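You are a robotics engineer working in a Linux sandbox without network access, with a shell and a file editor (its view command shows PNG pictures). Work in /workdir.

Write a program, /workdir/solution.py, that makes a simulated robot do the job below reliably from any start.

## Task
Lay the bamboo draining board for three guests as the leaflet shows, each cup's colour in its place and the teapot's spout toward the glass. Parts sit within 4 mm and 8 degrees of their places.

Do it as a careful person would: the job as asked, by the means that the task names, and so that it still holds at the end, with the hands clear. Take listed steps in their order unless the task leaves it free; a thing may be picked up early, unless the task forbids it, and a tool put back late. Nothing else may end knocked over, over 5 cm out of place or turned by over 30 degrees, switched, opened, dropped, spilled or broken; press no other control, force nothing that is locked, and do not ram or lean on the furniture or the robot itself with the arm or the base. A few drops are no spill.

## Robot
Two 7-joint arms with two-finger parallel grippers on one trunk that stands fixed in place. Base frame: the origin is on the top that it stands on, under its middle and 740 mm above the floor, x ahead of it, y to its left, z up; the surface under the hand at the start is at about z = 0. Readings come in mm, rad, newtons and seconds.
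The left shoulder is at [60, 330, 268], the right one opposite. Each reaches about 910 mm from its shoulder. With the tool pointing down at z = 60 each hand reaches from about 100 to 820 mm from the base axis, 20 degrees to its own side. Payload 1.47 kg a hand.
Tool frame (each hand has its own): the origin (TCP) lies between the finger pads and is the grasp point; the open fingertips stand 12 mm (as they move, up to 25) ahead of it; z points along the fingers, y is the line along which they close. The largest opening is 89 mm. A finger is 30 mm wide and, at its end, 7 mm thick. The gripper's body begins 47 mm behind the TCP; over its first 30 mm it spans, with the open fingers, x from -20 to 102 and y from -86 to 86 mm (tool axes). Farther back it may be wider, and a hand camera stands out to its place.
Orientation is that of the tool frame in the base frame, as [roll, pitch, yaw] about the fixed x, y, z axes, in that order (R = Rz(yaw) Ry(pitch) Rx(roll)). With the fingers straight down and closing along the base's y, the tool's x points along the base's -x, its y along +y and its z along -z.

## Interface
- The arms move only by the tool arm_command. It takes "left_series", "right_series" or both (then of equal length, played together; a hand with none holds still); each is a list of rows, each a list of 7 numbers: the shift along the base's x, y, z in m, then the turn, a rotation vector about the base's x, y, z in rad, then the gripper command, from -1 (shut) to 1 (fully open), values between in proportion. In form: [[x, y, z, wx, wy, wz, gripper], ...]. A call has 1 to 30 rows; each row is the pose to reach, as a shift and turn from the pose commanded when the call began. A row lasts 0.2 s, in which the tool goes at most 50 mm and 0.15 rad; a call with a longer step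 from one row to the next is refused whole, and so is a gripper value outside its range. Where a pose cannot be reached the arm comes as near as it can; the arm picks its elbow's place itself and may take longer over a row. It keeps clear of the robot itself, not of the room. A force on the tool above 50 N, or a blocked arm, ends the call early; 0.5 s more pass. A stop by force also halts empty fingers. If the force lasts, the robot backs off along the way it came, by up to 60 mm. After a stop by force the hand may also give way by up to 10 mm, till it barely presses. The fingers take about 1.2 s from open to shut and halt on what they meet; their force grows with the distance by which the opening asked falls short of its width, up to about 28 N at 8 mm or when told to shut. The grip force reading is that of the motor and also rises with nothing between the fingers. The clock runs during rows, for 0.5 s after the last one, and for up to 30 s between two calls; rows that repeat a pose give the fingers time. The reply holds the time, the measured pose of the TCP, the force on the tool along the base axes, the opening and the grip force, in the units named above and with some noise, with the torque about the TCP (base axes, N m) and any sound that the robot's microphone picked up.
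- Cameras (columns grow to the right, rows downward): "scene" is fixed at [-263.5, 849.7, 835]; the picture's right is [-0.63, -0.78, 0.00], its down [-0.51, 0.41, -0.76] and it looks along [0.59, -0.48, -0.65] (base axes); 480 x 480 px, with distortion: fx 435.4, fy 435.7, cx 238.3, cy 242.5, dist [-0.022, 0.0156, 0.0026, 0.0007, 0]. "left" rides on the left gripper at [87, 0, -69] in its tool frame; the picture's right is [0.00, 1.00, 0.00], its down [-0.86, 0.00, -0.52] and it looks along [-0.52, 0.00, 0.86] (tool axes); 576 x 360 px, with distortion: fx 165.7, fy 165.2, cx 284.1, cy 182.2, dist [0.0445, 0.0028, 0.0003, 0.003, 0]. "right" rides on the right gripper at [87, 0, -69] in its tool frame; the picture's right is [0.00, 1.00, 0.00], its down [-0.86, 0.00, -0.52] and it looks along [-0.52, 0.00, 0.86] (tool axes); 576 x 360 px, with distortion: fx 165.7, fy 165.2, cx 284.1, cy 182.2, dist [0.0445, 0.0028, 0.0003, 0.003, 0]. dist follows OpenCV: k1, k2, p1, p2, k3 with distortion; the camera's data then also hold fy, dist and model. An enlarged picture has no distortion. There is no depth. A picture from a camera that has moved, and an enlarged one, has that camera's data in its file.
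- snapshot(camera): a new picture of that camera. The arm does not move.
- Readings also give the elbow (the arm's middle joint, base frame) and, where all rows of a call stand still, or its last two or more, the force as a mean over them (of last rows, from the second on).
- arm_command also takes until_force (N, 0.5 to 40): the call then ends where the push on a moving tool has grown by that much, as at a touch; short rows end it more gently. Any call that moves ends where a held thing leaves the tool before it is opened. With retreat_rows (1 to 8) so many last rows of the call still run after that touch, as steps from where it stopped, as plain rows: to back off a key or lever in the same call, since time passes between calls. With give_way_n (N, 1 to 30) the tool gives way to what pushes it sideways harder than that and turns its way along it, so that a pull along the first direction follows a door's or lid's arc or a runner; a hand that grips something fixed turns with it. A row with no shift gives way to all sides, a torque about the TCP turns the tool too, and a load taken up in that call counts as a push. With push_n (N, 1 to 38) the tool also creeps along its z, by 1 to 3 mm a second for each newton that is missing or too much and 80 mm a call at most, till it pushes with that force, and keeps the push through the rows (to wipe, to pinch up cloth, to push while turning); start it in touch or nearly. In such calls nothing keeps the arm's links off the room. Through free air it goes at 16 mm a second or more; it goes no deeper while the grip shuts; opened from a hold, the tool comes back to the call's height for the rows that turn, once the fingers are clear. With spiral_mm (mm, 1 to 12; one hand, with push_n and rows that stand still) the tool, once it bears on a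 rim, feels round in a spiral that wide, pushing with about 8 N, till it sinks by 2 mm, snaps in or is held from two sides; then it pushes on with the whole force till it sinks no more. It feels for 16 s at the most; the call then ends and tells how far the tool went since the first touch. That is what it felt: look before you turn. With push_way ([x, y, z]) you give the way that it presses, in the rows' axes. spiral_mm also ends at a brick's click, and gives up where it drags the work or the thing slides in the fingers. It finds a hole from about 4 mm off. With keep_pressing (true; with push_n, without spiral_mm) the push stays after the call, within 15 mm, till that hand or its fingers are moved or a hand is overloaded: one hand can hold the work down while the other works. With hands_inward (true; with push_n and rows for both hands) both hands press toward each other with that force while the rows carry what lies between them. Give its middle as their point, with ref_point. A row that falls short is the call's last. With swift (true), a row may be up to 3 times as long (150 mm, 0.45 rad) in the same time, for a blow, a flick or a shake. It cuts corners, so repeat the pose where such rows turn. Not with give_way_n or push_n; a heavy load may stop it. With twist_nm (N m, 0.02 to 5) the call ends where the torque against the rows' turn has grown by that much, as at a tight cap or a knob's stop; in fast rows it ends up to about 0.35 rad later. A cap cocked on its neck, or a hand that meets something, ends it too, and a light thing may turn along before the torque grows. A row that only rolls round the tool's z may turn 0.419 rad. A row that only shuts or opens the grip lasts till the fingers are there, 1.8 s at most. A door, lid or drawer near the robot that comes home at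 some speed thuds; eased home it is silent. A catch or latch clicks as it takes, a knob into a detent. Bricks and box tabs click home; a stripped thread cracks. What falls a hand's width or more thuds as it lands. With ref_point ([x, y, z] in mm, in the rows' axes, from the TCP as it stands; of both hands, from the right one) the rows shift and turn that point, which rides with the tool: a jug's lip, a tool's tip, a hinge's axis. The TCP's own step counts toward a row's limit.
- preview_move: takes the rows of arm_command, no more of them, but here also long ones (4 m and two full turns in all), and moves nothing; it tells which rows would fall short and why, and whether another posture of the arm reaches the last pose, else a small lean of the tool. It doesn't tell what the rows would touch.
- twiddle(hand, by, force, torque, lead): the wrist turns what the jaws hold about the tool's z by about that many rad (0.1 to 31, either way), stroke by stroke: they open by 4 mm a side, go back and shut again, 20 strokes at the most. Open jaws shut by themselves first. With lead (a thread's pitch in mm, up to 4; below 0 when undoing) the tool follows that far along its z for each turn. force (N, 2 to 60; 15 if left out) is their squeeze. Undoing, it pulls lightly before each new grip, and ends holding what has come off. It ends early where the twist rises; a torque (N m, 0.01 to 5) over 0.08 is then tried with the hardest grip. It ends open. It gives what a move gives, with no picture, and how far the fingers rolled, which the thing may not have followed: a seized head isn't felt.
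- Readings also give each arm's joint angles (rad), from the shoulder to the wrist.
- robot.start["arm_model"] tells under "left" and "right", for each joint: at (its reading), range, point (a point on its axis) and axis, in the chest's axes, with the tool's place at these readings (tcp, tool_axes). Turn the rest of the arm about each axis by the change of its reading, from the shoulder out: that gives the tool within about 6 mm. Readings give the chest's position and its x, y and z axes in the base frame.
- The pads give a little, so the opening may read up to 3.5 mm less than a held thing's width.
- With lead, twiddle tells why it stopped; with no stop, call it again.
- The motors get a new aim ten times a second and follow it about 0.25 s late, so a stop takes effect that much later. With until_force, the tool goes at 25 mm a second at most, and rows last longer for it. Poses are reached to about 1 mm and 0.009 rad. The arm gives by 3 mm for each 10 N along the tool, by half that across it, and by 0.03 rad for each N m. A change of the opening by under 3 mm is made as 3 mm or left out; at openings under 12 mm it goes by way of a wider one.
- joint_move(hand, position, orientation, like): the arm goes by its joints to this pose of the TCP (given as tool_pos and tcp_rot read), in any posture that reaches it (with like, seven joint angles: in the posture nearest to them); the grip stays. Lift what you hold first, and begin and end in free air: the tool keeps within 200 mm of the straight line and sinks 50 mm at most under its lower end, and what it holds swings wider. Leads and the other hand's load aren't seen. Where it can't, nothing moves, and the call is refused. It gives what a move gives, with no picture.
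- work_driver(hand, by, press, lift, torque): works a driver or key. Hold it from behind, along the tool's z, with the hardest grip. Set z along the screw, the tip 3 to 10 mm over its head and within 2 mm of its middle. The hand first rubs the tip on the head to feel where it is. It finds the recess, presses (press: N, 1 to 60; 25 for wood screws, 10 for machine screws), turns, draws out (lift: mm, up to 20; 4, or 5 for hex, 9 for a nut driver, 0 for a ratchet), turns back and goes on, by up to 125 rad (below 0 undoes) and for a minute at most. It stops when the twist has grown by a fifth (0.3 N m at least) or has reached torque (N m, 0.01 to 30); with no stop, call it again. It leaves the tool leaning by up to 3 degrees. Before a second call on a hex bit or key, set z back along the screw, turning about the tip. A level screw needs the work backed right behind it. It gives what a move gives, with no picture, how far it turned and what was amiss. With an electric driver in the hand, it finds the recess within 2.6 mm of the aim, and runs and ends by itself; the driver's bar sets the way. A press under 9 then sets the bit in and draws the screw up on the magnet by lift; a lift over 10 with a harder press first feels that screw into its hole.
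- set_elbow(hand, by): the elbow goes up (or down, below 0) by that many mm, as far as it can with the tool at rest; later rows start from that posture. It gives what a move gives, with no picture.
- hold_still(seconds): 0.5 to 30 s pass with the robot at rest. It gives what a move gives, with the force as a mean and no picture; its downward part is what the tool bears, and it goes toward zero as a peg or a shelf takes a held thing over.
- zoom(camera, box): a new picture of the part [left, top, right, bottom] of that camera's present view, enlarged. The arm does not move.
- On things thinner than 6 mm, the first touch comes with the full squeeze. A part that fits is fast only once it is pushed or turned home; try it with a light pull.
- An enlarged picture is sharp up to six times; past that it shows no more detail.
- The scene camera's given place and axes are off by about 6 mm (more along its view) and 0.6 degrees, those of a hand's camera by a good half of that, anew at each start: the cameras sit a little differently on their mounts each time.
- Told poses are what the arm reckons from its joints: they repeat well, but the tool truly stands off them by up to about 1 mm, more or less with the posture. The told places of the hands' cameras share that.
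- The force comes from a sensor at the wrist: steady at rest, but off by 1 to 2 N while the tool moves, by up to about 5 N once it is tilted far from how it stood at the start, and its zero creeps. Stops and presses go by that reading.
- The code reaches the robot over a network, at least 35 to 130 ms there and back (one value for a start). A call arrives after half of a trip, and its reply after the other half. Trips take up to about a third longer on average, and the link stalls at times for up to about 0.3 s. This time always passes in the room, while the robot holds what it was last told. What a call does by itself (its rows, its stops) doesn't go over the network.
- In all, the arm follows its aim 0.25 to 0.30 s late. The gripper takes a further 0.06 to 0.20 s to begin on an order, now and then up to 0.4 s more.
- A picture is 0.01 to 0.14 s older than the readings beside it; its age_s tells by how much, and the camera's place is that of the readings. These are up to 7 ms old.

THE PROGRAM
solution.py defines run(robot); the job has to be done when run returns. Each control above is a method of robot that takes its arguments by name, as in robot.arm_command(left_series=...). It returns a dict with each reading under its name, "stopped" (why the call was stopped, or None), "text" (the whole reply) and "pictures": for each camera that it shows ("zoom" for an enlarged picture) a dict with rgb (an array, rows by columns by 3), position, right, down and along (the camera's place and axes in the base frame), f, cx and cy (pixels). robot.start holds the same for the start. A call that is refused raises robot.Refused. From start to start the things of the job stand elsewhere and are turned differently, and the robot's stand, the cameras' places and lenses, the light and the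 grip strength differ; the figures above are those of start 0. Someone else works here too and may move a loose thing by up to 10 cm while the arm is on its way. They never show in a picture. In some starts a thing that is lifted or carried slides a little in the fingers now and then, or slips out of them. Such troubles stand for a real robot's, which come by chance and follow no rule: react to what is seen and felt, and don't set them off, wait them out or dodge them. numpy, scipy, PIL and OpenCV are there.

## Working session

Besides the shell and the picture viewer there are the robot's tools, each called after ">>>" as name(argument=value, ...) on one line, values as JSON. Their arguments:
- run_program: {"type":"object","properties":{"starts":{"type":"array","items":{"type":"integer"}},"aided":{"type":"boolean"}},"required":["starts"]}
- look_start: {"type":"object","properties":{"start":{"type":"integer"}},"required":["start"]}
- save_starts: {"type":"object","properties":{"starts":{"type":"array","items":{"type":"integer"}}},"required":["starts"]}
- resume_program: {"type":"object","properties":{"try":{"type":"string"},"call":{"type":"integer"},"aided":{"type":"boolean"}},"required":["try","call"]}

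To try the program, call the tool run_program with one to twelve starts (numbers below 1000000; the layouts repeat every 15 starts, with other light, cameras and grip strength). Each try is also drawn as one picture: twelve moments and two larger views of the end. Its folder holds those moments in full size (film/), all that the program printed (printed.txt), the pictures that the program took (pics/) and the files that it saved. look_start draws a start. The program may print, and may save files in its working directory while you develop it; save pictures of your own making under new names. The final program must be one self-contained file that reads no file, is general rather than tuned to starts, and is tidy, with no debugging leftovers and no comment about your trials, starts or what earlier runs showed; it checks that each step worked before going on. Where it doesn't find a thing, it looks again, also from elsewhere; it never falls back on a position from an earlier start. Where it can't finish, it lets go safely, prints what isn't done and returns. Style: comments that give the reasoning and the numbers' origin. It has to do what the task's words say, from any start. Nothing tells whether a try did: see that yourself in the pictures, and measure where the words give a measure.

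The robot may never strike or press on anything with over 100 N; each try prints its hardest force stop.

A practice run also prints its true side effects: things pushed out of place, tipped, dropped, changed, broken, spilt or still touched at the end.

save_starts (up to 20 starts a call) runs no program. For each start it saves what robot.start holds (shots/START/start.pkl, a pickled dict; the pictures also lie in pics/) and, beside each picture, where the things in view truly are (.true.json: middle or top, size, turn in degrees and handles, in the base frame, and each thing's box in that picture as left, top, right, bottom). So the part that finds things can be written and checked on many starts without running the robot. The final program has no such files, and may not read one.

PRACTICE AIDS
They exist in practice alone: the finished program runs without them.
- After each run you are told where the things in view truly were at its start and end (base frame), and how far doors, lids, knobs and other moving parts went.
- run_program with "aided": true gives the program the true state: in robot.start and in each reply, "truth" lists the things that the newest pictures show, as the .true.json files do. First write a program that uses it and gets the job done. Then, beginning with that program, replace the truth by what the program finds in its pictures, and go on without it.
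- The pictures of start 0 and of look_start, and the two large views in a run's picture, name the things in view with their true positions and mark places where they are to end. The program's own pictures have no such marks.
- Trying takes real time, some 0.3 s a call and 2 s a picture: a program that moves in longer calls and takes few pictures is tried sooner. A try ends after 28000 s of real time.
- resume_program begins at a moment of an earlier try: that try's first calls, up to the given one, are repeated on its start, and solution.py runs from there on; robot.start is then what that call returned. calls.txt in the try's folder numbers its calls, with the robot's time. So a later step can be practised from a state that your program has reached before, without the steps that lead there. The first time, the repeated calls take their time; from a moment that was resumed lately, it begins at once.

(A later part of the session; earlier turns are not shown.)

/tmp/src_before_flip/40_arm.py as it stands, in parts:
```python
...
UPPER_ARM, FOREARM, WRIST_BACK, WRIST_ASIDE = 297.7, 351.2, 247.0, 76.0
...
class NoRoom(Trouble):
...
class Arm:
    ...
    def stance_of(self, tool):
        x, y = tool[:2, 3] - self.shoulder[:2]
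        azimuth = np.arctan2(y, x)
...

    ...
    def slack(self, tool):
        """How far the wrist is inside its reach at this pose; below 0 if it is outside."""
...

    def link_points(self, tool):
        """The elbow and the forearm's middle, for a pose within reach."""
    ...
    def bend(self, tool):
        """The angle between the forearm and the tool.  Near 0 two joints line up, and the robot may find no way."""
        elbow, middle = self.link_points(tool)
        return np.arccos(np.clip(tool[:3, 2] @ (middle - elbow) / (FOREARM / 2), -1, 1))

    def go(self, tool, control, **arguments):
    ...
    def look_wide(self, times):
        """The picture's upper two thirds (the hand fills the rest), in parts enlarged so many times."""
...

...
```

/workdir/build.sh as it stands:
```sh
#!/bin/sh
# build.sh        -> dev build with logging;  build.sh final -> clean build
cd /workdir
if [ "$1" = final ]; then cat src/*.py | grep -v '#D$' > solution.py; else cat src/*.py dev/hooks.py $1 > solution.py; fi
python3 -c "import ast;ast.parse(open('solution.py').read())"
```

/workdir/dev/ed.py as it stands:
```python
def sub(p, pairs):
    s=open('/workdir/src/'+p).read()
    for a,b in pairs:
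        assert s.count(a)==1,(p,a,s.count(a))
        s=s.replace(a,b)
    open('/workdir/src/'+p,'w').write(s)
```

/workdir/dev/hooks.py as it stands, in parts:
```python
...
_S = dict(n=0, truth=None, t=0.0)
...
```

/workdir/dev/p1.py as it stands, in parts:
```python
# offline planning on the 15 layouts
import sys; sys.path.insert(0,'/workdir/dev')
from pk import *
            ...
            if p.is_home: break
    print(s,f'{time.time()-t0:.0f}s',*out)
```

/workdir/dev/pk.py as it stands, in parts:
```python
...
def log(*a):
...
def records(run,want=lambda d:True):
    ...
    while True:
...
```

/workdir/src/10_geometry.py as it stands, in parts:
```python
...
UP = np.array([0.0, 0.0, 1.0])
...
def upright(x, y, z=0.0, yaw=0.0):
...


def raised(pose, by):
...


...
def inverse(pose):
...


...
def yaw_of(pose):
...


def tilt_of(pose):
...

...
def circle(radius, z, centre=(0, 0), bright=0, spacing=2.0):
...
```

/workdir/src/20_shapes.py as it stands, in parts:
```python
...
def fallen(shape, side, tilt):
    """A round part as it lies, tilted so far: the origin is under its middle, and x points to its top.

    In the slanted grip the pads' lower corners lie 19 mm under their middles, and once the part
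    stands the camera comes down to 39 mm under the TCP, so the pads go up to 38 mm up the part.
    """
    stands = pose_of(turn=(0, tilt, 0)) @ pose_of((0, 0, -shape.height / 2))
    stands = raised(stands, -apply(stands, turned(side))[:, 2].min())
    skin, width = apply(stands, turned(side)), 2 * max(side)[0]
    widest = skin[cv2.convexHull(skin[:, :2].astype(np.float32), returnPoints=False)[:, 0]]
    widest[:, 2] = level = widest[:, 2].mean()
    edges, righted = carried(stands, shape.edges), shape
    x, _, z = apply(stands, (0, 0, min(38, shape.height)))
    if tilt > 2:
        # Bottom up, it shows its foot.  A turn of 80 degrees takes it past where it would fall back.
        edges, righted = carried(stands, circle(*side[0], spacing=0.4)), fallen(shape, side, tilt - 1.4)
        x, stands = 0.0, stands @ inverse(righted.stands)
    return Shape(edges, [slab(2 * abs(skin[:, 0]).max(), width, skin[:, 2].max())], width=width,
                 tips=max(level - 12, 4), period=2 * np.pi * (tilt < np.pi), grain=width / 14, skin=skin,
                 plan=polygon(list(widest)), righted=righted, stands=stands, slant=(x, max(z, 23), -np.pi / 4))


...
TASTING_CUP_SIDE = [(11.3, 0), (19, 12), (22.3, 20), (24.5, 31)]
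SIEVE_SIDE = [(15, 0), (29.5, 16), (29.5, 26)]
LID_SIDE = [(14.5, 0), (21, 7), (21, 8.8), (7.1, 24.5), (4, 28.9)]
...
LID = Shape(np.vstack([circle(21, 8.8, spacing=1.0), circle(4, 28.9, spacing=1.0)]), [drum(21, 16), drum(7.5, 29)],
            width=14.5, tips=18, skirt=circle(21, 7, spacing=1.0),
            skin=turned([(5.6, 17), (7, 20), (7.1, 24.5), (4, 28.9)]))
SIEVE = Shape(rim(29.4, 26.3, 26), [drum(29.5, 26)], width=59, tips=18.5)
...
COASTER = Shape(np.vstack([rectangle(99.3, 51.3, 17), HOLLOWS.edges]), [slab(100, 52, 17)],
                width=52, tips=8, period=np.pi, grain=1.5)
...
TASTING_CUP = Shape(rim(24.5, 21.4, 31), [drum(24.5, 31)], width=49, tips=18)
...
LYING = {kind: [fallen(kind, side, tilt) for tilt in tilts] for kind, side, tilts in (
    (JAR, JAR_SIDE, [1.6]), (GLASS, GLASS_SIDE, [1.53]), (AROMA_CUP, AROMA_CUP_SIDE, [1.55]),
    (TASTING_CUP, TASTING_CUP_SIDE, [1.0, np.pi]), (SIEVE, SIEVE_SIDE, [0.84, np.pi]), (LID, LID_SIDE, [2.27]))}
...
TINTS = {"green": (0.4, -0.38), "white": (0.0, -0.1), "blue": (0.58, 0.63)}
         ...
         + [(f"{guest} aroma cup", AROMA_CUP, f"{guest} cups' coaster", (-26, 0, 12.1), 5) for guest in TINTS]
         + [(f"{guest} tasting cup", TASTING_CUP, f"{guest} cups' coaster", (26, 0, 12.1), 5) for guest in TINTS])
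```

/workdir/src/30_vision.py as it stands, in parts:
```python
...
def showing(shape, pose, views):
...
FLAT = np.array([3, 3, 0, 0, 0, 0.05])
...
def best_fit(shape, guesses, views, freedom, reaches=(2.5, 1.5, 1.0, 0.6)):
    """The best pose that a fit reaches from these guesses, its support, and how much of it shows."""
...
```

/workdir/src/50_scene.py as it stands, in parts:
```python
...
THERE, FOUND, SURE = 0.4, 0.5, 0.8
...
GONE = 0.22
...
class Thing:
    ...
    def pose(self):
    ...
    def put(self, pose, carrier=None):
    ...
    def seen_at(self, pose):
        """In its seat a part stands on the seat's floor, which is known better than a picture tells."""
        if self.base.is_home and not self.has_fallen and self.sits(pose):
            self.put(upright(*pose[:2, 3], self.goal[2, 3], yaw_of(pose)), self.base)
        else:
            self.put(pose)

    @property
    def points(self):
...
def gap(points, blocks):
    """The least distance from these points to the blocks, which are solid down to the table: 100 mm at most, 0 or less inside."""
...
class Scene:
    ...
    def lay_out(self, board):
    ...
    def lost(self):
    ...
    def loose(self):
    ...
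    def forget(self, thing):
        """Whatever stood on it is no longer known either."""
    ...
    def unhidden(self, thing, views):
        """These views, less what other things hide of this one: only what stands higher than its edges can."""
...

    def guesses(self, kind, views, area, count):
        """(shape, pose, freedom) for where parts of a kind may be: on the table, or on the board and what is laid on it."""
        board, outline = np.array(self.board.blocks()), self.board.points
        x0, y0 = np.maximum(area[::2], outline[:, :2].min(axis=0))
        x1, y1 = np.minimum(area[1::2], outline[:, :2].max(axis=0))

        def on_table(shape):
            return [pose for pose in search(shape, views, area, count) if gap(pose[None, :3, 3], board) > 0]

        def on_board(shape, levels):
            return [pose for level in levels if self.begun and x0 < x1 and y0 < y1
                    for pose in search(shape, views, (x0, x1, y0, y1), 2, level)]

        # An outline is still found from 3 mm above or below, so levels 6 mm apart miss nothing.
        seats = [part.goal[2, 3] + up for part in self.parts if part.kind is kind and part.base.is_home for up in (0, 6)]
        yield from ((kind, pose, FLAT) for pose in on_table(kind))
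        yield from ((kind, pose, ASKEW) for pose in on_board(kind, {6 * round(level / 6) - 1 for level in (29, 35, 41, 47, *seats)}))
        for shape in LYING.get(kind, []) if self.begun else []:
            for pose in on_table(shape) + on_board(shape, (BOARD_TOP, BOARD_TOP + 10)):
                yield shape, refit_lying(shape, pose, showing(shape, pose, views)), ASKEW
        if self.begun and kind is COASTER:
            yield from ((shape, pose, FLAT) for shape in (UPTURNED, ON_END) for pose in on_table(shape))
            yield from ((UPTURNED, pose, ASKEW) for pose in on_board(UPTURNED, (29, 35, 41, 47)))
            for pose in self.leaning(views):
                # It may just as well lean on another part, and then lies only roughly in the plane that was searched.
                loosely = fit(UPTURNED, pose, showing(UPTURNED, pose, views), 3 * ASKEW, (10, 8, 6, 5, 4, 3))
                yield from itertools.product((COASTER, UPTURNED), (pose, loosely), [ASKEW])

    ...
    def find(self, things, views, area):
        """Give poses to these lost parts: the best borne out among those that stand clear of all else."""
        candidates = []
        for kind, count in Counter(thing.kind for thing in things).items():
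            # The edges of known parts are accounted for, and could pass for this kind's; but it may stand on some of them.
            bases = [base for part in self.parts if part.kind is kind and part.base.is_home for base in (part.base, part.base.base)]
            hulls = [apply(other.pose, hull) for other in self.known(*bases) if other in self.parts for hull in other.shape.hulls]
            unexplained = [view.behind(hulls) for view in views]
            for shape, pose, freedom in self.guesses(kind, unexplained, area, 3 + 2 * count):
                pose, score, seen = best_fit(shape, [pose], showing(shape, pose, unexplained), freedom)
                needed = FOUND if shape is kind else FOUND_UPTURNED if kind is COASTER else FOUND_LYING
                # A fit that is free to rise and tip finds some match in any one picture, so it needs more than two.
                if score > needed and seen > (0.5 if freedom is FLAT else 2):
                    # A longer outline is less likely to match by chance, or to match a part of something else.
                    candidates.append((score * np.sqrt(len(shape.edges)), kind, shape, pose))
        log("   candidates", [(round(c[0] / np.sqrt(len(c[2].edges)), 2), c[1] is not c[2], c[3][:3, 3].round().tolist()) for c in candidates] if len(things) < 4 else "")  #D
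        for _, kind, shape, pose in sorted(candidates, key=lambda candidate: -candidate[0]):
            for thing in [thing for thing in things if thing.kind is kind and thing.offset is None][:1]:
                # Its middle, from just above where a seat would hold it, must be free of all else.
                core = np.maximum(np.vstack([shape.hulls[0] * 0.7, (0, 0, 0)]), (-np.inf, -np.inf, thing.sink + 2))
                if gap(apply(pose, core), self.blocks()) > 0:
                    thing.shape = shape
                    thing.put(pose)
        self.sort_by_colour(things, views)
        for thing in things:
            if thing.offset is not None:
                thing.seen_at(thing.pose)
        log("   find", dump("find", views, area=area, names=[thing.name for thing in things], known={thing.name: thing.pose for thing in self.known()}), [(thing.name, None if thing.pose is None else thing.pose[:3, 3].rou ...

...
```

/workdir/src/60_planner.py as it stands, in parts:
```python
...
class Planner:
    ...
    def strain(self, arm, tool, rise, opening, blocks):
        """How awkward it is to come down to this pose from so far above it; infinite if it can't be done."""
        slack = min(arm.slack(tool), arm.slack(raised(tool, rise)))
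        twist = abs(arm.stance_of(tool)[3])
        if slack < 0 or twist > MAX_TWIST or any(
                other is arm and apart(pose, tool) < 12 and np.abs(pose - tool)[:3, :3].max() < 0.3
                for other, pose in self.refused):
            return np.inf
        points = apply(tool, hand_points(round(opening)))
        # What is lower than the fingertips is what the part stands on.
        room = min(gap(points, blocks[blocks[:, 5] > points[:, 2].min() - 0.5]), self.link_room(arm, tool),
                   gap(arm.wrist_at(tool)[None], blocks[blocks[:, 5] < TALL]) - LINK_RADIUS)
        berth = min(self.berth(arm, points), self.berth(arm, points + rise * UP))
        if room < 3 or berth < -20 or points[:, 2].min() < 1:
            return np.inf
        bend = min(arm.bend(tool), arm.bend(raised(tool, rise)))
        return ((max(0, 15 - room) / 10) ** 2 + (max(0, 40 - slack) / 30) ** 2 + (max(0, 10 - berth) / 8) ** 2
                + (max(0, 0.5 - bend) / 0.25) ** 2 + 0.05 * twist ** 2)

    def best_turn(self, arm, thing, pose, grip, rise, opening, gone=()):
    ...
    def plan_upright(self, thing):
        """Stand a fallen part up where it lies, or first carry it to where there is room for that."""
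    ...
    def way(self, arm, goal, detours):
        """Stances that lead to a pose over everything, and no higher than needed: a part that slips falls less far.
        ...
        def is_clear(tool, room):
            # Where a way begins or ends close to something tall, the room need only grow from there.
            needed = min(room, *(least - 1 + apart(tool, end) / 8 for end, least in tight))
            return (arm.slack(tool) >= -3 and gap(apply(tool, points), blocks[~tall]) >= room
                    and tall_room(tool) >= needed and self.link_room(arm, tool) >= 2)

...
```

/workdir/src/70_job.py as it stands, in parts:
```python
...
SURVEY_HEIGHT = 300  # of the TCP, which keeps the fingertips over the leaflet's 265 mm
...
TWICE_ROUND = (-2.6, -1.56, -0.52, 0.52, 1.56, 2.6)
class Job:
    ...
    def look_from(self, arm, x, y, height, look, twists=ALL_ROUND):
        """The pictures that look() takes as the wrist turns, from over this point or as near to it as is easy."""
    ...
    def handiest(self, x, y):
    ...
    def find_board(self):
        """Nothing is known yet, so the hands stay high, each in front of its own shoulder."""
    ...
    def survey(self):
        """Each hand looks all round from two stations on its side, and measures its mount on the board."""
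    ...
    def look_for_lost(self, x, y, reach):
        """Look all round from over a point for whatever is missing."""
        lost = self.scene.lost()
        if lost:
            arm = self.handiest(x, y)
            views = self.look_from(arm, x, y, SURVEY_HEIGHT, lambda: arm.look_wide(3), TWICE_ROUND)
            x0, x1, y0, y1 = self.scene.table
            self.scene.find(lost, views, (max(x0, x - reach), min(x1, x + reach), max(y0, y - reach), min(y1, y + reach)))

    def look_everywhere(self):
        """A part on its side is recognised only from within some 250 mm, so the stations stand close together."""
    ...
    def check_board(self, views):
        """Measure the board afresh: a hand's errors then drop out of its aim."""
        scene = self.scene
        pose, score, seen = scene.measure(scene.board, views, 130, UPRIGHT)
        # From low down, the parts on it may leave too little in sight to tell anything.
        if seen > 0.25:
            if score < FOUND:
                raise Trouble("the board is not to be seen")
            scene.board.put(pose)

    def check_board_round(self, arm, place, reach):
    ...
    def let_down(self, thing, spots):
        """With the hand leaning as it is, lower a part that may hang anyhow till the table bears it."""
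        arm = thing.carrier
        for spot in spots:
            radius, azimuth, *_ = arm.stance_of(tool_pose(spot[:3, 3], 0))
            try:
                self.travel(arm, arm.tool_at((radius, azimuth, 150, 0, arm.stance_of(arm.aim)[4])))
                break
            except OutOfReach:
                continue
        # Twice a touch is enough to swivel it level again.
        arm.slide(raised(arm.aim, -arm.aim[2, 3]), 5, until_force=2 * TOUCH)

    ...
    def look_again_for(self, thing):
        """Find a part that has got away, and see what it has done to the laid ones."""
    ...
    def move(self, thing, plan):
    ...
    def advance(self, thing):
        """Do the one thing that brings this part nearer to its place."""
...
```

```bash
cd /workdir; cat dev/p1.py | head -40; python3 - <<'E'
import sys; sys.path.insert(0,'dev')
from ed import sub
sub('40_arm.py',[
('''        """The angle between the forearm and the tool.  Near 0 two joints line up, and the robot may find no way."""
        elbow, middle = self.link_points(tool)
        return np.arccos(np.clip(tool[:3, 2] @ (middle - elbow) / (FOREARM / 2), -1, 1))
''','''        """How far the tool is bent from the forearm toward the robot, as seen from the side.

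        At 0 two joints line up.  A move beyond that flips the wrist, and the tool then strays far from its way.
        """
        elbow, middle = self.link_points(tool)
        axis = np.cross(UP, tool[:3, 3] - self.shoulder)
        inward = np.cross(axis / np.linalg.norm(axis), middle - elbow)
        return np.arctan2(tool[:3, 2] @ inward, tool[:3, 2] @ (middle - elbow))
'''),
])
sub('60_planner.py',[
("""        if room < 3 or berth < -20 or points[:, 2].min() < 1:
            return np.inf
        bend = min(arm.bend(tool), arm.bend(raised(tool, rise)))
""","""        bend = min(arm.bend(tool), arm.bend(raised(tool, rise)))
        if room < 3 or berth < -20 or bend < 0.15 or points[:, 2].min() < 1:
            return np.inf
"""),
("""            return (arm.slack(tool) >= -3 and gap(""","""            return (arm.slack(tool) >= -3 and arm.bend(tool) > 0 and gap("""),
])
sub('20_shapes.py',[("circle(*side[0], spacing=0.4)","circle(*side[0], spacing=0.8)")])
sub('50_scene.py',[
("""        \"\"\"In its seat a part stands on the seat's floor, which is known better than a picture tells.\"\"\"
""","""        \"\"\"The height of a seat's floor, or of the table, is known better than a picture tells.\"\"\"
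"""),
("""yaw_of(pose)), self.base)
        else:
""","""yaw_of(pose)), self.base)
        elif self.shape in LYING.get(self.kind, []) and pose[2, 3] < 3 and tilt_of(pose) < 0.15:
            self.put(upright(*pose[:2, 3], 0, yaw_of(pose)))
        else:
"""),
("""                    candidates.append((score * np.sqrt(len(shape.edges)), kind, shape, pose))
        log("   candidates", [(round(c[0] / np.sqrt(len(c[2].edges)), 2), c[1] is not c[2], c[3][:3, 3].round().tolist()) for c in candidates] if len(things) < 4 else "")  #D
""","""                    candidates.append((score * np.sqrt(len((shape if kind is COASTER else kind).edges)), kind, shape, pose))
        log("   candidates", [(float(round(c[0] / np.sqrt(len((c[2] if c[1] is COASTER else c[1]).edges)), 2)), c[1] is not c[2], c[3][:3, 3].round().tolist(), round(np.degrees(tilt_of(c[3])))) for c in candidates] if len(things) < 4 else "")  #D
"""),
("""    def guesses(self, kind, views, area, count):""","""    def recheck(self, views):
        \"\"\"Forget the loose parts that these pictures show to be gone: what falls may push others away.\"\"\"
        for part in self.loose():
            near = showing(part.shape, part.pose, views)
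            if near and part.pose[2, 3] < 3:
                near = self.unhidden(part, near)
                _, score, seen = best_fit(part.shape, [part.pose], near, FLAT)
                log("   recheck", part.name, score, seen)  #D
                if seen > 2 and score < THERE:
                    self.forget(part)

    def guesses(self, kind, views, area, count):"""),
])
sub('70_job.py',[
("""        lost = self.scene.lost()
        if lost:
            arm = self.handiest(x, y)
            views = self.look_from(arm, x, y, SURVEY_HEIGHT, lambda: arm.look_wide(3), TWICE_ROUND)
            x0, x1, y0, y1 = self.scene.table
            self.scene.find(lost, views, (max(x0, x - reach), min(x1, x + reach), max(y0, y - reach), min(y1, y + reach)))
""","""        scene = self.scene
        if scene.lost():
            arm = self.handiest(x, y)
            views = self.look_from(arm, x, y, SURVEY_HEIGHT, lambda: arm.look_wide(3), TWICE_ROUND)
            x0, x1, y0, y1 = scene.table
            scene.recheck(views)
            scene.find(scene.lost(), views, (max(x0, x - reach), min(x1, x + reach), max(y0, y - reach), min(y1, y + reach)))
"""),
("""(radius, azimuth, 150, 0, arm.stance_of(arm.aim)[4])""","""(radius, azimuth, 150, *arm.stance_of(arm.aim)[3:])"""),
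])
E
./build.sh
cat > dev/u6.py <<'E'
# support of the known loose parts in search pictures, against distance
import sys; sys.path.insert(0,'/workdir/dev')
from pk import *
import time
rows=[]
for a in sys.argv[1:]:
    run,_,ns=a.partition(':'); ns=[int(n) for n in ns.split(',')] if ns else None
    k=0
    for d in records(run,lambda d:d['kind']=='find' and len(d['views'])==36 and (ns is None or d['n'] in ns)):
        sc=Scene(); sc.lay_out(d['known']['board'])
        for p in sc.parts:
            if p.name in d['known'] and p.name not in d['names']: p.put(d['known'][p.name]); p.seen_at(p.pose)
        eye=np.mean([v.eye for v in d['views']],axis=0); out=[]; t0=time.time()
        for p in sc.loose():
            near=showing(p.shape,p.pose,d['views'])
            if not near: continue
            _,s,n=best_fit(p.shape,[p.pose],sc.unhidden(p,near),FLAT)
            T=[t for t in d['truth'] or [] if p.name.split()[-1] in t['name']]
            e=min([np.hypot(*(p.pose[:2,3]-t['centre'][:2])) for t in T],default=-1)
            if s<0.6 or e>6: out.append((p.name[:12],round(np.hypot(*(p.pose[:2,3]-eye[:2]))),round(float(s),2),round(n,1),round(e)))
        print(run,d['n'],f'{time.time()-t0:.0f}s',out); k+=1
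        if k>=3 and ns is None: break
E
python3 dev/u6.py 029_start217 029_start208 029_start210 027_start195 027_start201 027_start203 027_start199 026_start186 026_start188
```

```text
# offline planning on the 15 layouts
import sys; sys.path.insert(0,'/workdir/dev')
from pk import *
import time, json
class R: pass
EXTRA={3:[('stone pot rest',132,540,0)],5:[('green aroma cup',220,-520,0)],6:[('stone pot rest',139,475,0)],10:[('oblong coaster',167,297,0),('green aroma cup',130,-100,0)]}
def scene_for(s):
    r=R(); r.start=pickle.load(open(f'shots/{s}/start.pkl','rb')); T={}
    for f in glob.glob(f'shots/{s}/pics/*.true.json'):
        j=json.load(open(f)); j=j if isinstance(j,list) else j.get('things',j)
        for t in j: T[(t['name'],tuple(t['centre']))]=t
    T=[(t['name'],*t['centre'][:2],t['yaw']) for t in T.values()]+EXTRA.get(s,[])
    job=Job(r); sc=job.scene; b=[t for t in T if 'board' in t[0]][0]; sc.lay_out(upright(b[1],b[2],0,np.radians(b[3])))
    sc.leaflet.put(upright(*{3:(547.5,160),5:(547.5,-140),10:(549,19),11:(548,160),2:(537,-218),6:(549,61),12:(533,292),13:(546,56),7:(546,237)}.get(s,(545,b[2])),0,-np.pi/2))
    for p in sc.parts:
        key=p.name.split()[-1] if 'cup' not in p.name.split()[-1] else p.name
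        t=[t for t in T if key in t[0]]
        if t: T.remove(t[0]); p.put(upright(t[0][1],t[0][2],0,np.radians(t[0][3])))
    return job
if __name__=='__main__':
  for s in map(int,sys.argv[1:]):
    job=scene_for(s); sc=job.scene; pl=job.planner; out=[]; t0=time.time()
    for a in job.arms: a.aim=a.pose=a.tool_at((330,0,450,0,0))
    for p in sc.parts:
        if p.pose is None: p.put(p.goal,p.base); out.append('?'); continue
        for k in range(3):
            try:
                P=pl.plan(p); pp=p.pose; a=P.arm; hv=raised(P.pick,hover_height(p.shape)); a.opening=min(a.opening,p.shape.width+14); w0=pl.way(a,hv,DETOURS); a.aim=a.pose=P.pick; a.opening=p.shape.width; p.put(p.pose,a); a.aim=a.pose=raised(P.pick,20)
                g=p.goal if P.spot is None else P.spot; st,tool=pl.best_place(a,p,g,inverse(p.offset)); w=pl.way(a,raised(tool,p.sink+HOVER),DETOURS); a.aim=a.pose=raised(tool,50)
                p.put(g,p.base if P.spot is None else None); S=a.stance_of(P.pick)
                out.append(f"{p.name.split()[-2 if 'cup' in p.name.split()[-1] else -1][:3]}:{a.side[0]}{P.cost:.1f}"+(f"L{S[4]:.2f}" if abs(S[4])>.01 else '')+(f"h{w[0][2]-P.pick[2,3]:.0f}" if w[0][2]-P.pick[2,3]>135 else '')+(f'S{(inverse(pp)@P.pick)[0,3]:.0f}' if p.shape is COASTER and abs((inverse(pp)@P.pick)[0,3])>12 else '')+('v' if len(w)>2 else '')+('' if P.spot is None else f'->{P.spot[:2,3].round().tolist()}'))
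            except Trouble as e:
                out.append(f'FAIL({e})'); p.put(p.goal,p.base)
            if p.is_home: break
    print(s,f'{time.time()-t0:.0f}s',*out)
029_start217 5 0s [('sieve', 112, -0.05, 6.2, 78), ("white cups' ", 863, 0.0, 0.0, 1)]
029_start217 9 0s [('blue tasting', 69, 0.49, 6.1, 60)]
029_start217 10 0s [('blue tasting', 100, 0.49, 6.0, 60)]
029_start208 6 0s [('blue aroma c', 183, -0.05, 5.9, 20)]
029_start208 7 0s [('leaf jar', 486, 0.58, 1.8, 1), ("green cups' ", 701, 0.56, 0.5, 1), ('blue aroma c', 273, -0.09, 5.6, 20)]
029_start208 8 0s [('teapot', 578, 0.51, 0.3, 1), ('blue aroma c', 268, -0.12, 2.1, 20)]
029_start210 8 0s [('lid', 905, 0.54, 0.3, 2), ("white cups' ", 872, 0.3, 0.1, 2), ('white aroma ', 168, 0.07, 6.7, 15)]
029_start210 10 0s [('lid', 726, 0.59, 1.0, 2), ('white aroma ', 115, -0.11, 6.1, 15)]
029_start210 12 0s [('lid', 726, 0.59, 1.0, 2), ('white aroma ', 114, -0.12, 6.1, 15)]
027_start195 140 0s []
027_start195 275 0s []
027_start201 48 0s [('white aroma ', 483, 0.34, 1.9, 1)]
027_start201 241 0s []
027_start201 273 0s []
027_start203 52 0s [("white cups' ", 407, 0.83, 2.5, 226)]
027_start203 57 0s [("white cups' ", 415, 0.82, 2.4, 226)]
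027_start203 58 0s [("white cups' ", 432, 0.82, 2.4, 226)]
027_start199 7 0s [("blue cups' c", 681, 0.1, 0.0, 2)]
027_start199 118 0s []
027_start199 193 0s []
026_start186 17 0s []
026_start186 24 0s [("green cups' ", 329, 0.58, 3.3, 0)]
026_start186 31 0s [("green cups' ", 382, 0.57, 2.4, 0), ("white cups' ", 247, 0.3, 3.9, 196), ('white tastin', 86, 0.11, 6.1, 1)]
026_start188 15 1s []
026_start188 23 0s []
026_start188 31 0s [("white cups' ", 69, 0.36, 6.0, 1)]
```

```bash
cd /workdir; python3 - <<'E'
import sys; sys.path.insert(0,'dev')
from ed import sub
sub('50_scene.py',[("if seen > 2 and score < THERE:","if seen > 2 and score < GONE:")])
E
./build.sh; (python3 dev/p1.py 0 1 2 3 4 5 6 7 > /tmp/a.txt &  python3 dev/p1.py 8 9 10 11 12 13 14 > /tmp/b.txt; wait); cat /tmp/a.txt /tmp/b.txt | sed -E 's/ [a-z]{3}:[lr]0\.[0-9]( |$)/ /g; s/ [a-z]{3}:[lr]0\.[0-9]( |$)/ /g; s/ [a-z]{3}:[lr]0\.[0-9]( |$)/ /g'
```

```text
0 31s coa:l5.0L0.52S-15 coa:l2.3L0.35 coa:l0.7h140 aro:l2.1L0.17 aro:l1.6L0.17h140 tas:l3.1L0.35h140 tas:r1.1h140 
1 9s res:l0.0v coa:l2.2L0.17S12 coa:r4.1L0.17h140S34 aro:r0.0h140 aro:r0.0h140 tas:r0.0h140 tas:r0.0h140 
2 18s coa:l0.0v coa:l4.4S-34v aro:r0.0h140 aro:r0.3h140 aro:r1.0L0.17 tas:r0.0h140 tas:r1.4L0.17 tas:r1.3L0.17
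3 9s res:l1.0L0.17 gla:l1.6L0.17h140 coa:l2.6L0.35 coa:l1.3h140 aro:r0.0h140 tas:r0.2h140 tas:r0.0h140 
4 13s res:l1.1L0.17h140 gla:r2.6L0.35 tea:l0.1h155 coa:r1.3L-0.17 coa:l5.0L0.52S-15->[380.0, 370.0] coa:l0.6v aro:r0.0h140 aro:r0.0h140 aro:r0.0h140 tas:r2.1L0.17 tas:r0.0h140 
5 8s coa:r0.0 coa:r2.4L0.35h140 aro:r0.0h140 aro:r1.1L0.17h140 tas:r0.0h140 tas:r0.3h140 tas:r2.0L0.17h140
6 9s res:l2.1L0.35 gla:r2.0L0.17 tea:l0.3v sie:r2.3L0.35 coa:l0.1h140 coa:r1.4 aro:r2.2L0.35h140v aro:r2.1L0.35 tas:r0.0h140 
7 9s coa:l2.3L0.35 coa:l2.4L0.35 coa:l0.7h140v aro:l1.0 aro:l1.0L0.17h140 aro:r0.0h140 tas:l1.6L0.17 tas:r0.6h140 
8 12s res:l2.1L0.35 coa:l2.1L0.17h140S-12 aro:l1.3L0.17 tas:l0.0h140 tas:r2.1L0.35 
9 9s res:l1.3L0.17 coa:l2.2L0.17S-12 coa:l2.7L0.35h140 aro:l1.2L0.17 aro:l1.1L0.17 tas:r0.0h140 
10 22s gla:r2.1L0.35 coa:l3.5L0.52S15 aro:r0.0h140 aro:r0.0h140 tas:r2.9L0.35 tas:r0.0h140 
11 9s coa:l2.3L0.17S12 coa:l0.1h140 coa:l2.8L0.35h140S-13 aro:l1.1L0.17 aro:r1.9L0.17 tas:r0.2h140 tas:r0.0h140 tas:r0.0h170
12 9s tea:l1.1L0.17 lid:l0.0v coa:l0.7h140 aro:l2.4L0.35 aro:l0.0h140 tas:r0.0h140 
13 9s gla:r1.0L0.17 coa:l0.2h140 coa:l3.9L0.52h140S15 aro:l1.1L0.17h140 tas:r0.0h140 tas:l0.0h140 tas:r1.1L0.17h170
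14 13s gla:r3.1L0.52 coa:r0.4v coa:l0.1h140 coa:l3.6L0.52h140S-15 aro:r0.8h140 aro:r0.0h140 tas:r0.0h155 tas:r0.0h140 
```

```bash
cd /workdir; cat > dev/x14.py <<'E'

# dev only: turn bowls and the lid over in quarter turns, then let the program right them
import dataclasses as _dc
_rng = np.random.default_rng(int(_tm.time() * 1000) % 2**31)
_SIDE = {TASTING_CUP: TASTING_CUP_SIDE, SIEVE: SIEVE_SIDE, LID: LID_SIDE}
def _over(job, thing):
    kind = thing.kind; side = _SIDE[kind]
    tilt = 0.0 if not thing.has_fallen else {TASTING_CUP: 1.0, SIEVE: 0.84}[kind]
    this, that = fallen(kind, side, -tilt), fallen(kind, side, -tilt - (1.5 if kind is LID else 1.4))
    fake = _dc.replace(this, righted=that, stands=this.stands @ inverse(that.stands), slant=(0, 23, -np.pi / 4), period=2 * np.pi * (tilt > 0))
    thing.shape = fake; thing.put(upright(*thing.pose[:2, 3], 0, yaw_of(thing.pose) + np.pi))
    for _ in range(3):
        plan = job.planner.plan_upright(thing)
        if plan.arm is None: thing.shape = kind; raise NoRoom('no plan')
        job.move(thing, plan)
        if thing.shape is not fake: break
    _report(thing, 'tipped')
def _report(thing, what):
    T = [t for t in _S['truth'] if thing.name in t['name']]; L = LYING[thing.kind]
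    found = None if thing.pose is None else 'up' if not thing.has_fallen else L.index(thing.shape) if thing.shape in L else '?'
    log('LANDED', what, thing.name, T and (T[0]['centre'], T[0].get('tilt')), 'found', found); print(what, thing.name, 'tilt', T and T[0].get('tilt'), 'found', found)
def _right(job, thing):
    for _ in range(6):
        if thing.offset is not None and not thing.has_fallen: return
        try: job.advance(thing)
        except Trouble as t: log('TROUBLE', t); print(t)
        if thing.offset is not None and not isinstance(thing.carrier, Arm): _report(thing, ' then')
def _work(self):
    self.find_board(); self.survey(); self.look_everywhere()
    P = {p.name: p for p in self.scene.parts}
    for name in (_rng.choice(list(TINTS)) + ' tasting cup', 'sieve', 'lid'):
        thing = P[name]
        for _ in range(3):
            if thing.offset is None or thing.shape is LYING[thing.kind][-1]: break
            try: _over(self, thing)
            except Trouble as t:
                log('TROUBLE over', t); print(name, t)
                if thing.shape not in (thing.kind, *LYING[thing.kind]): self.look_again_for(thing)
        _right(self, thing)
Job.work = _work
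E
./build.sh dev/x14.py
```

```text
(no output)
```

>>> run_program(starts=[204,208,210,217], aided=true)

```text
start 204: the program ran to its end; ended at 825 s after 849 calls; force stops 0; side effects: none; picture: runs/030_start204/film.png
truly, at the start (base frame, mm): bamboo draining board middle [320.0, 160.0, 18.0], turned -90.0 degrees; green tasting cup middle [162.0, -116.0, 16.0], turned -67.0 degrees; oblong coaster middle [262.0, 580.0, 9.0], turned -89.0 degrees; white aroma cup middle [268.0, -59.0, 25.0], turned -18.0 degrees; white tasting cup middle [378.0, -132.0, 16.0], turned 13.0 degrees; oblong coaster middle [354.0, 463.0, 9.0], turned -100.0 degrees; blue aroma cup middle [231.0, -251.0, 25.0], turned -144.0 degrees; blue tasting cup middle [367.0, -374.0, 16.0], turned 110.0 degrees; stone pot rest middle [253.0, 398.0, 9.0], turned -180.0 degrees; small clay teapot middle [506.0, 581.0, 25.0], turned -87.0 degrees; small clay lid middle [524.0, 409.0, 15.0], turned 95.0 degrees; glass sharing cup middle [530.0, -144.0, 33.0], turned -176.0 degrees; steel leaf sieve middle [283.0, -155.0, 13.0], turned 87.0 degrees; black leaf jar middle [491.0, 116.0, 37.0], turned 99.0 degrees; leaflet middle [644.0, 160.0, 133.0], turned -90.0 degrees
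truly, at the end (base frame, mm): bamboo draining board middle [320.0, 160.0, 18.0], turned -90.0 degrees; green aroma cup middle [105.0, -13.0, 25.0], turned 22.0 degrees; green tasting cup middle [162.0, -116.0, 16.0], turned -67.0 degrees; oblong coaster middle [262.0, 580.0, 9.0], turned -89.0 degrees; white aroma cup middle [268.0, -59.0, 25.0], turned -18.0 degrees; white tasting cup middle [396.0, 567.0, 16.0], turned -107.0 degrees; oblong coaster middle [354.0, 463.0, 9.0], turned -100.0 degrees; blue aroma cup middle [231.0, -251.0, 25.0], turned -144.0 degrees; blue tasting cup middle [367.0, -374.0, 16.0], turned 110.0 degrees; stone pot rest middle [253.0, 398.0, 9.0], turned -180.0 degrees; small clay teapot middle [506.0, 581.0, 25.0], turned -87.0 degrees; small clay lid middle [473.0, 401.0, 15.0], turned 93.0 degrees; glass sharing cup middle [530.0, -144.0, 33.0], turned -176.0 degrees; steel leaf sieve middle [379.0, -106.0, 13.0], turned -8.0 degrees; black leaf jar middle [491.0, 116.0, 37.0], turned 99.0 degrees
tipped white tasting cup tilt 57 found 0
tipped white tasting cup tilt 180 found 1
 then white tasting cup tilt 0 found up
tipped sieve tilt 0 found up
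tipped sieve tilt 0 found up
tipped sieve tilt 0 found up
tipped lid tilt 0 found up
tipped lid tilt 0 found up
tipped lid tilt 0 found up
Not done: leaf jar, pot rest, glass, teapot, sieve, lid, green cups' coaster, white cups' coaster, blue cups' coaster, green aroma cup, white aroma cup, blue aroma cup, green tasting cup, white tasting cup, blue tasting cup

start 208: the program ran to its end; ended at 830 s after 832 calls; force stops 0; side effects: none; picture: runs/030_start208/film.png
truly, at the start (base frame, mm): bamboo draining board middle [294.0, 96.0, 18.0], turned -83.0 degrees; oblong coaster middle [186.0, 392.0, 9.0], turned -41.0 degrees; green aroma cup middle [495.0, -50.0, 25.0], turned 140.0 degrees; green tasting cup middle [300.0, -470.0, 16.0], turned 31.0 degrees; oblong coaster middle [483.0, 161.0, 9.0], turned -97.0 degrees; white aroma cup middle [318.0, -258.0, 25.0], turned 8.0 degrees; white tasting cup middle [443.0, -168.0, 16.0], turned -112.0 degrees; oblong coaster middle [522.0, 343.0, 9.0], turned 108.0 degrees; blue aroma cup middle [236.0, -200.0, 25.0], turned -38.0 degrees; blue tasting cup middle [603.0, -211.0, 16.0], turned 51.0 degrees; stone pot rest middle [333.0, 399.0, 9.0], turned -165.0 degrees; small clay teapot middle [364.0, 515.0, 25.0], turned -112.0 degrees; small clay lid middle [480.0, 522.0, 15.0], turned 19.0 degrees; glass sharing cup middle [274.0, -367.0, 33.0], turned -139.0 degrees; steel leaf sieve middle [511.0, -342.0, 13.0], turned 142.0 degrees; black leaf jar middle [51.0, -92.0, 37.0], turned 152.0 degrees
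truly, at the end (base frame, mm): bamboo draining board middle [294.0, 96.0, 18.0], turned -83.0 degrees; oblong coaster middle [186.0, 392.0, 9.0], turned -41.0 degrees; green aroma cup middle [495.0, -50.0, 25.0], turned 140.0 degrees; green tasting cup middle [385.0, 649.0, 16.0], turned 56.0 degrees; oblong coaster middle [483.0, 161.0, 9.0], turned -97.0 degrees; white aroma cup middle [318.0, -258.0, 25.0], turned 8.0 degrees; white tasting cup middle [443.0, -168.0, 16.0], turned -112.0 degrees; oblong coaster middle [522.0, 343.0, 9.0], turned 108.0 degrees; blue aroma cup middle [236.0, -200.0, 25.0], turned -38.0 degrees; blue tasting cup middle [603.0, -211.0, 16.0], turned 51.0 degrees; stone pot rest middle [333.0, 399.0, 9.0], turned -165.0 degrees; small clay teapot middle [364.0, 515.0, 25.0], turned -112.0 degrees; small clay lid middle [466.0, 563.0, 15.0], turned 22.0 degrees; glass sharing cup middle [274.0, -367.0, 33.0], turned -139.0 degrees; steel leaf sieve middle [548.0, -328.0, 13.0], turned -131.0 degrees; black leaf jar middle [51.0, -92.0, 37.0], turned 152.0 degrees
tipped green tasting cup tilt 0 found up
tipped green tasting cup tilt 0 found up
tipped green tasting cup tilt 0 found up
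tipped sieve tilt 0 found up
tipped sieve tilt 0 found up
tipped sieve tilt 0 found up
tipped lid tilt 0 found up
tipped lid tilt 0 found up
tipped lid tilt 0 found up
Not done: leaf jar, pot rest, glass, teapot, sieve, lid, green cups' coaster, white cups' coaster, blue cups' coaster, green aroma cup, white aroma cup, blue aroma cup, green tasting cup, white tasting cup, blue tasting cup

start 210: the program ran to its end; ended at 780 s after 828 calls; force stops 0; side effects: none; picture: runs/030_start210/film.png
truly, at the start (base frame, mm): bamboo draining board middle [291.0, 266.0, 18.0], turned -81.0 degrees; oblong coaster middle [264.0, 531.0, 9.0], turned 92.0 degrees; green aroma cup middle [479.0, 147.0, 25.0], turned 91.0 degrees; green tasting cup middle [451.0, 22.0, 16.0], turned -96.0 degrees; oblong coaster middle [349.0, 535.0, 9.0], turned -91.0 degrees; white aroma cup middle [308.0, -218.0, 25.0], turned 62.0 degrees; white tasting cup middle [526.0, -183.0, 16.0], turned 118.0 degrees; oblong coaster middle [456.0, 538.0, 9.0], turned -142.0 degrees; blue aroma cup middle [373.0, -5.0, 25.0], turned -133.0 degrees; blue tasting cup middle [554.0, -80.0, 16.0], turned -118.0 degrees; stone pot rest middle [326.0, 665.0, 9.0], turned 91.0 degrees; small clay teapot middle [429.0, 771.0, 25.0], turned -140.0 degrees; small clay lid middle [559.0, 573.0, 15.0], turned -71.0 degrees; glass sharing cup middle [398.0, -118.0, 33.0], turned 122.0 degrees; steel leaf sieve middle [129.0, -67.0, 13.0], turned -58.0 degrees; black leaf jar middle [535.0, 39.0, 37.0], turned -3.0 degrees
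truly, at the end (base frame, mm): bamboo draining board middle [291.0, 266.0, 18.0], turned -81.0 degrees; oblong coaster middle [264.0, 531.0, 9.0], turned 92.0 degrees; green aroma cup middle [479.0, 147.0, 25.0], turned 91.0 degrees; green tasting cup middle [309.0, -101.0, 16.0], turned 25.0 degrees; oblong coaster middle [349.0, 535.0, 9.0], turned -91.0 degrees; white aroma cup middle [308.0, -218.0, 25.0], turned 62.0 degrees; white tasting cup middle [526.0, -183.0, 16.0], turned 118.0 degrees; oblong coaster middle [456.0, 538.0, 9.0], turned -142.0 degrees; blue aroma cup middle [373.0, -5.0, 25.0], turned -133.0 degrees; blue tasting cup middle [554.0, -80.0, 16.0], turned -118.0 degrees; stone pot rest middle [326.0, 665.0, 9.0], turned 91.0 degrees; small clay teapot middle [429.0, 771.0, 25.0], turned -140.0 degrees; small clay lid middle [472.0, 388.0, 15.0], turned -88.0 degrees; glass sharing cup middle [398.0, -118.0, 33.0], turned 122.0 degrees; black leaf jar middle [535.0, 39.0, 37.0], turned -3.0 degrees; bamboo spacer middle [324.0, -740.0, 58.0], turned -90.0 degrees
tipped green tasting cup tilt 57 found 0
tipped green tasting cup tilt 180 found 1
 then green tasting cup tilt 0 found up
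tipped sieve tilt 0 found up
tipped sieve tilt 0 found up
tipped sieve tilt 0 found up
tipped lid tilt 0 found up
tipped lid tilt 0 found up
tipped lid tilt 0 found up
Not done: leaf jar, pot rest, glass, teapot, sieve, lid, green cups' coaster, white cups' coaster, blue cups' coaster, green aroma cup, white aroma cup, blue aroma cup, green tasting cup, white tasting cup, blue tasting cup

start 217: the program ran to its end; ended at 788 s after 828 calls; force stops 0; side effects: none; picture: runs/030_start217/film.png
truly, at the start (base frame, mm): bamboo draining board middle [316.0, 276.0, 18.0], turned -90.0 degrees; oblong coaster middle [191.0, 553.0, 9.0], turned -152.0 degrees; green aroma cup middle [216.0, 55.0, 25.0], turned -41.0 degrees; green tasting cup middle [124.0, 81.0, 16.0], turned -159.0 degrees; oblong coaster middle [320.0, 543.0, 9.0], turned -86.0 degrees; white aroma cup middle [482.0, 59.0, 25.0], turned -45.0 degrees; white tasting cup middle [337.0, -109.0, 16.0], turned 42.0 degrees; oblong coaster middle [676.0, 559.0, 9.0], turned 90.0 degrees; blue aroma cup middle [463.0, -14.0, 25.0], turned -111.0 degrees; blue tasting cup middle [519.0, -147.0, 16.0], turned -67.0 degrees; stone pot rest middle [491.0, 425.0, 9.0], turned -79.0 degrees; small clay teapot middle [454.0, 649.0, 25.0], turned -113.0 degrees; small clay lid middle [120.0, 655.0, 15.0], turned -146.0 degrees; glass sharing cup middle [280.0, -273.0, 33.0], turned -43.0 degrees; steel leaf sieve middle [408.0, -215.0, 13.0], turned -22.0 degrees; black leaf jar middle [352.0, 1.0, 37.0], turned 119.0 degrees
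truly, at the end (base frame, mm): bamboo draining board middle [316.0, 276.0, 18.0], turned -90.0 degrees; oblong coaster middle [191.0, 553.0, 9.0], turned -152.0 degrees; green aroma cup middle [216.0, 55.0, 25.0], turned -41.0 degrees; green tasting cup middle [124.0, 81.0, 16.0], turned -159.0 degrees; oblong coaster middle [320.0, 543.0, 9.0], turned -86.0 degrees; white aroma cup middle [482.0, 59.0, 25.0], turned -45.0 degrees; white tasting cup middle [337.0, -109.0, 16.0], turned 42.0 degrees; oblong coaster middle [676.0, 559.0, 9.0], turned 90.0 degrees; blue aroma cup middle [463.0, -14.0, 25.0], turned -111.0 degrees; blue tasting cup middle [245.0, -92.0, 16.0], turned 133.0 degrees; stone pot rest middle [491.0, 425.0, 9.0], turned -79.0 degrees; small clay teapot middle [454.0, 649.0, 25.0], turned -113.0 degrees; small clay lid middle [193.0, 686.0, 15.0], turned -153.0 degrees; glass sharing cup middle [280.0, -273.0, 33.0], turned -43.0 degrees; steel leaf sieve middle [342.0, 645.0, 13.0], turned -162.0 degrees; black leaf jar middle [352.0, 1.0, 37.0], turned 119.0 degrees
tipped blue tasting cup tilt 57 found 0
tipped blue tasting cup tilt 180 found 1
 then blue tasting cup tilt 0 found up
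tipped sieve tilt 48 found 0
tipped sieve tilt 180 found 1
 then sieve tilt 0 found up
tipped lid tilt 0 found up
tipped lid tilt 0 found up
tipped lid tilt 0 found up
Not done: leaf jar, pot rest, glass, teapot, sieve, lid, green cups' coaster, white cups' coaster, blue cups' coaster, green aroma cup, white aroma cup, blue aroma cup, green tasting cup, white tasting cup, blue tasting cup
```

```bash
cd /workdir; ls; wc -l src/*.py; cat build.sh; ls runs | tail -20
```

```text
bak
build.sh
dev
lg.sh
log.txt
mont.py
pics
runs
shots
solution.py
src
start0
tab.py
   104 src/10_geometry.py
   219 src/20_shapes.py
   323 src/30_vision.py
   220 src/40_arm.py
   287 src/50_scene.py
   265 src/60_planner.py
   530 src/70_job.py
  1948 total
#!/bin/sh
# build.sh        -> dev build with logging;  build.sh final -> clean build
cd /workdir
if [ "$1" = final ]; then cat src/*.py | grep -v '#D$' > solution.py; else cat src/*.py dev/hooks.py $1 > solution.py; fi
python3 -c "import ast;ast.parse(open('solution.py').read())"
025_start184
025_start185
026_start186
026_start188
026_start191
026_start194
027_start195
027_start199
027_start201
027_start203
028_start204
028_start208
029_start204
029_start208
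029_start210
029_start217
030_start204
030_start208
030_start210
030_start217
```

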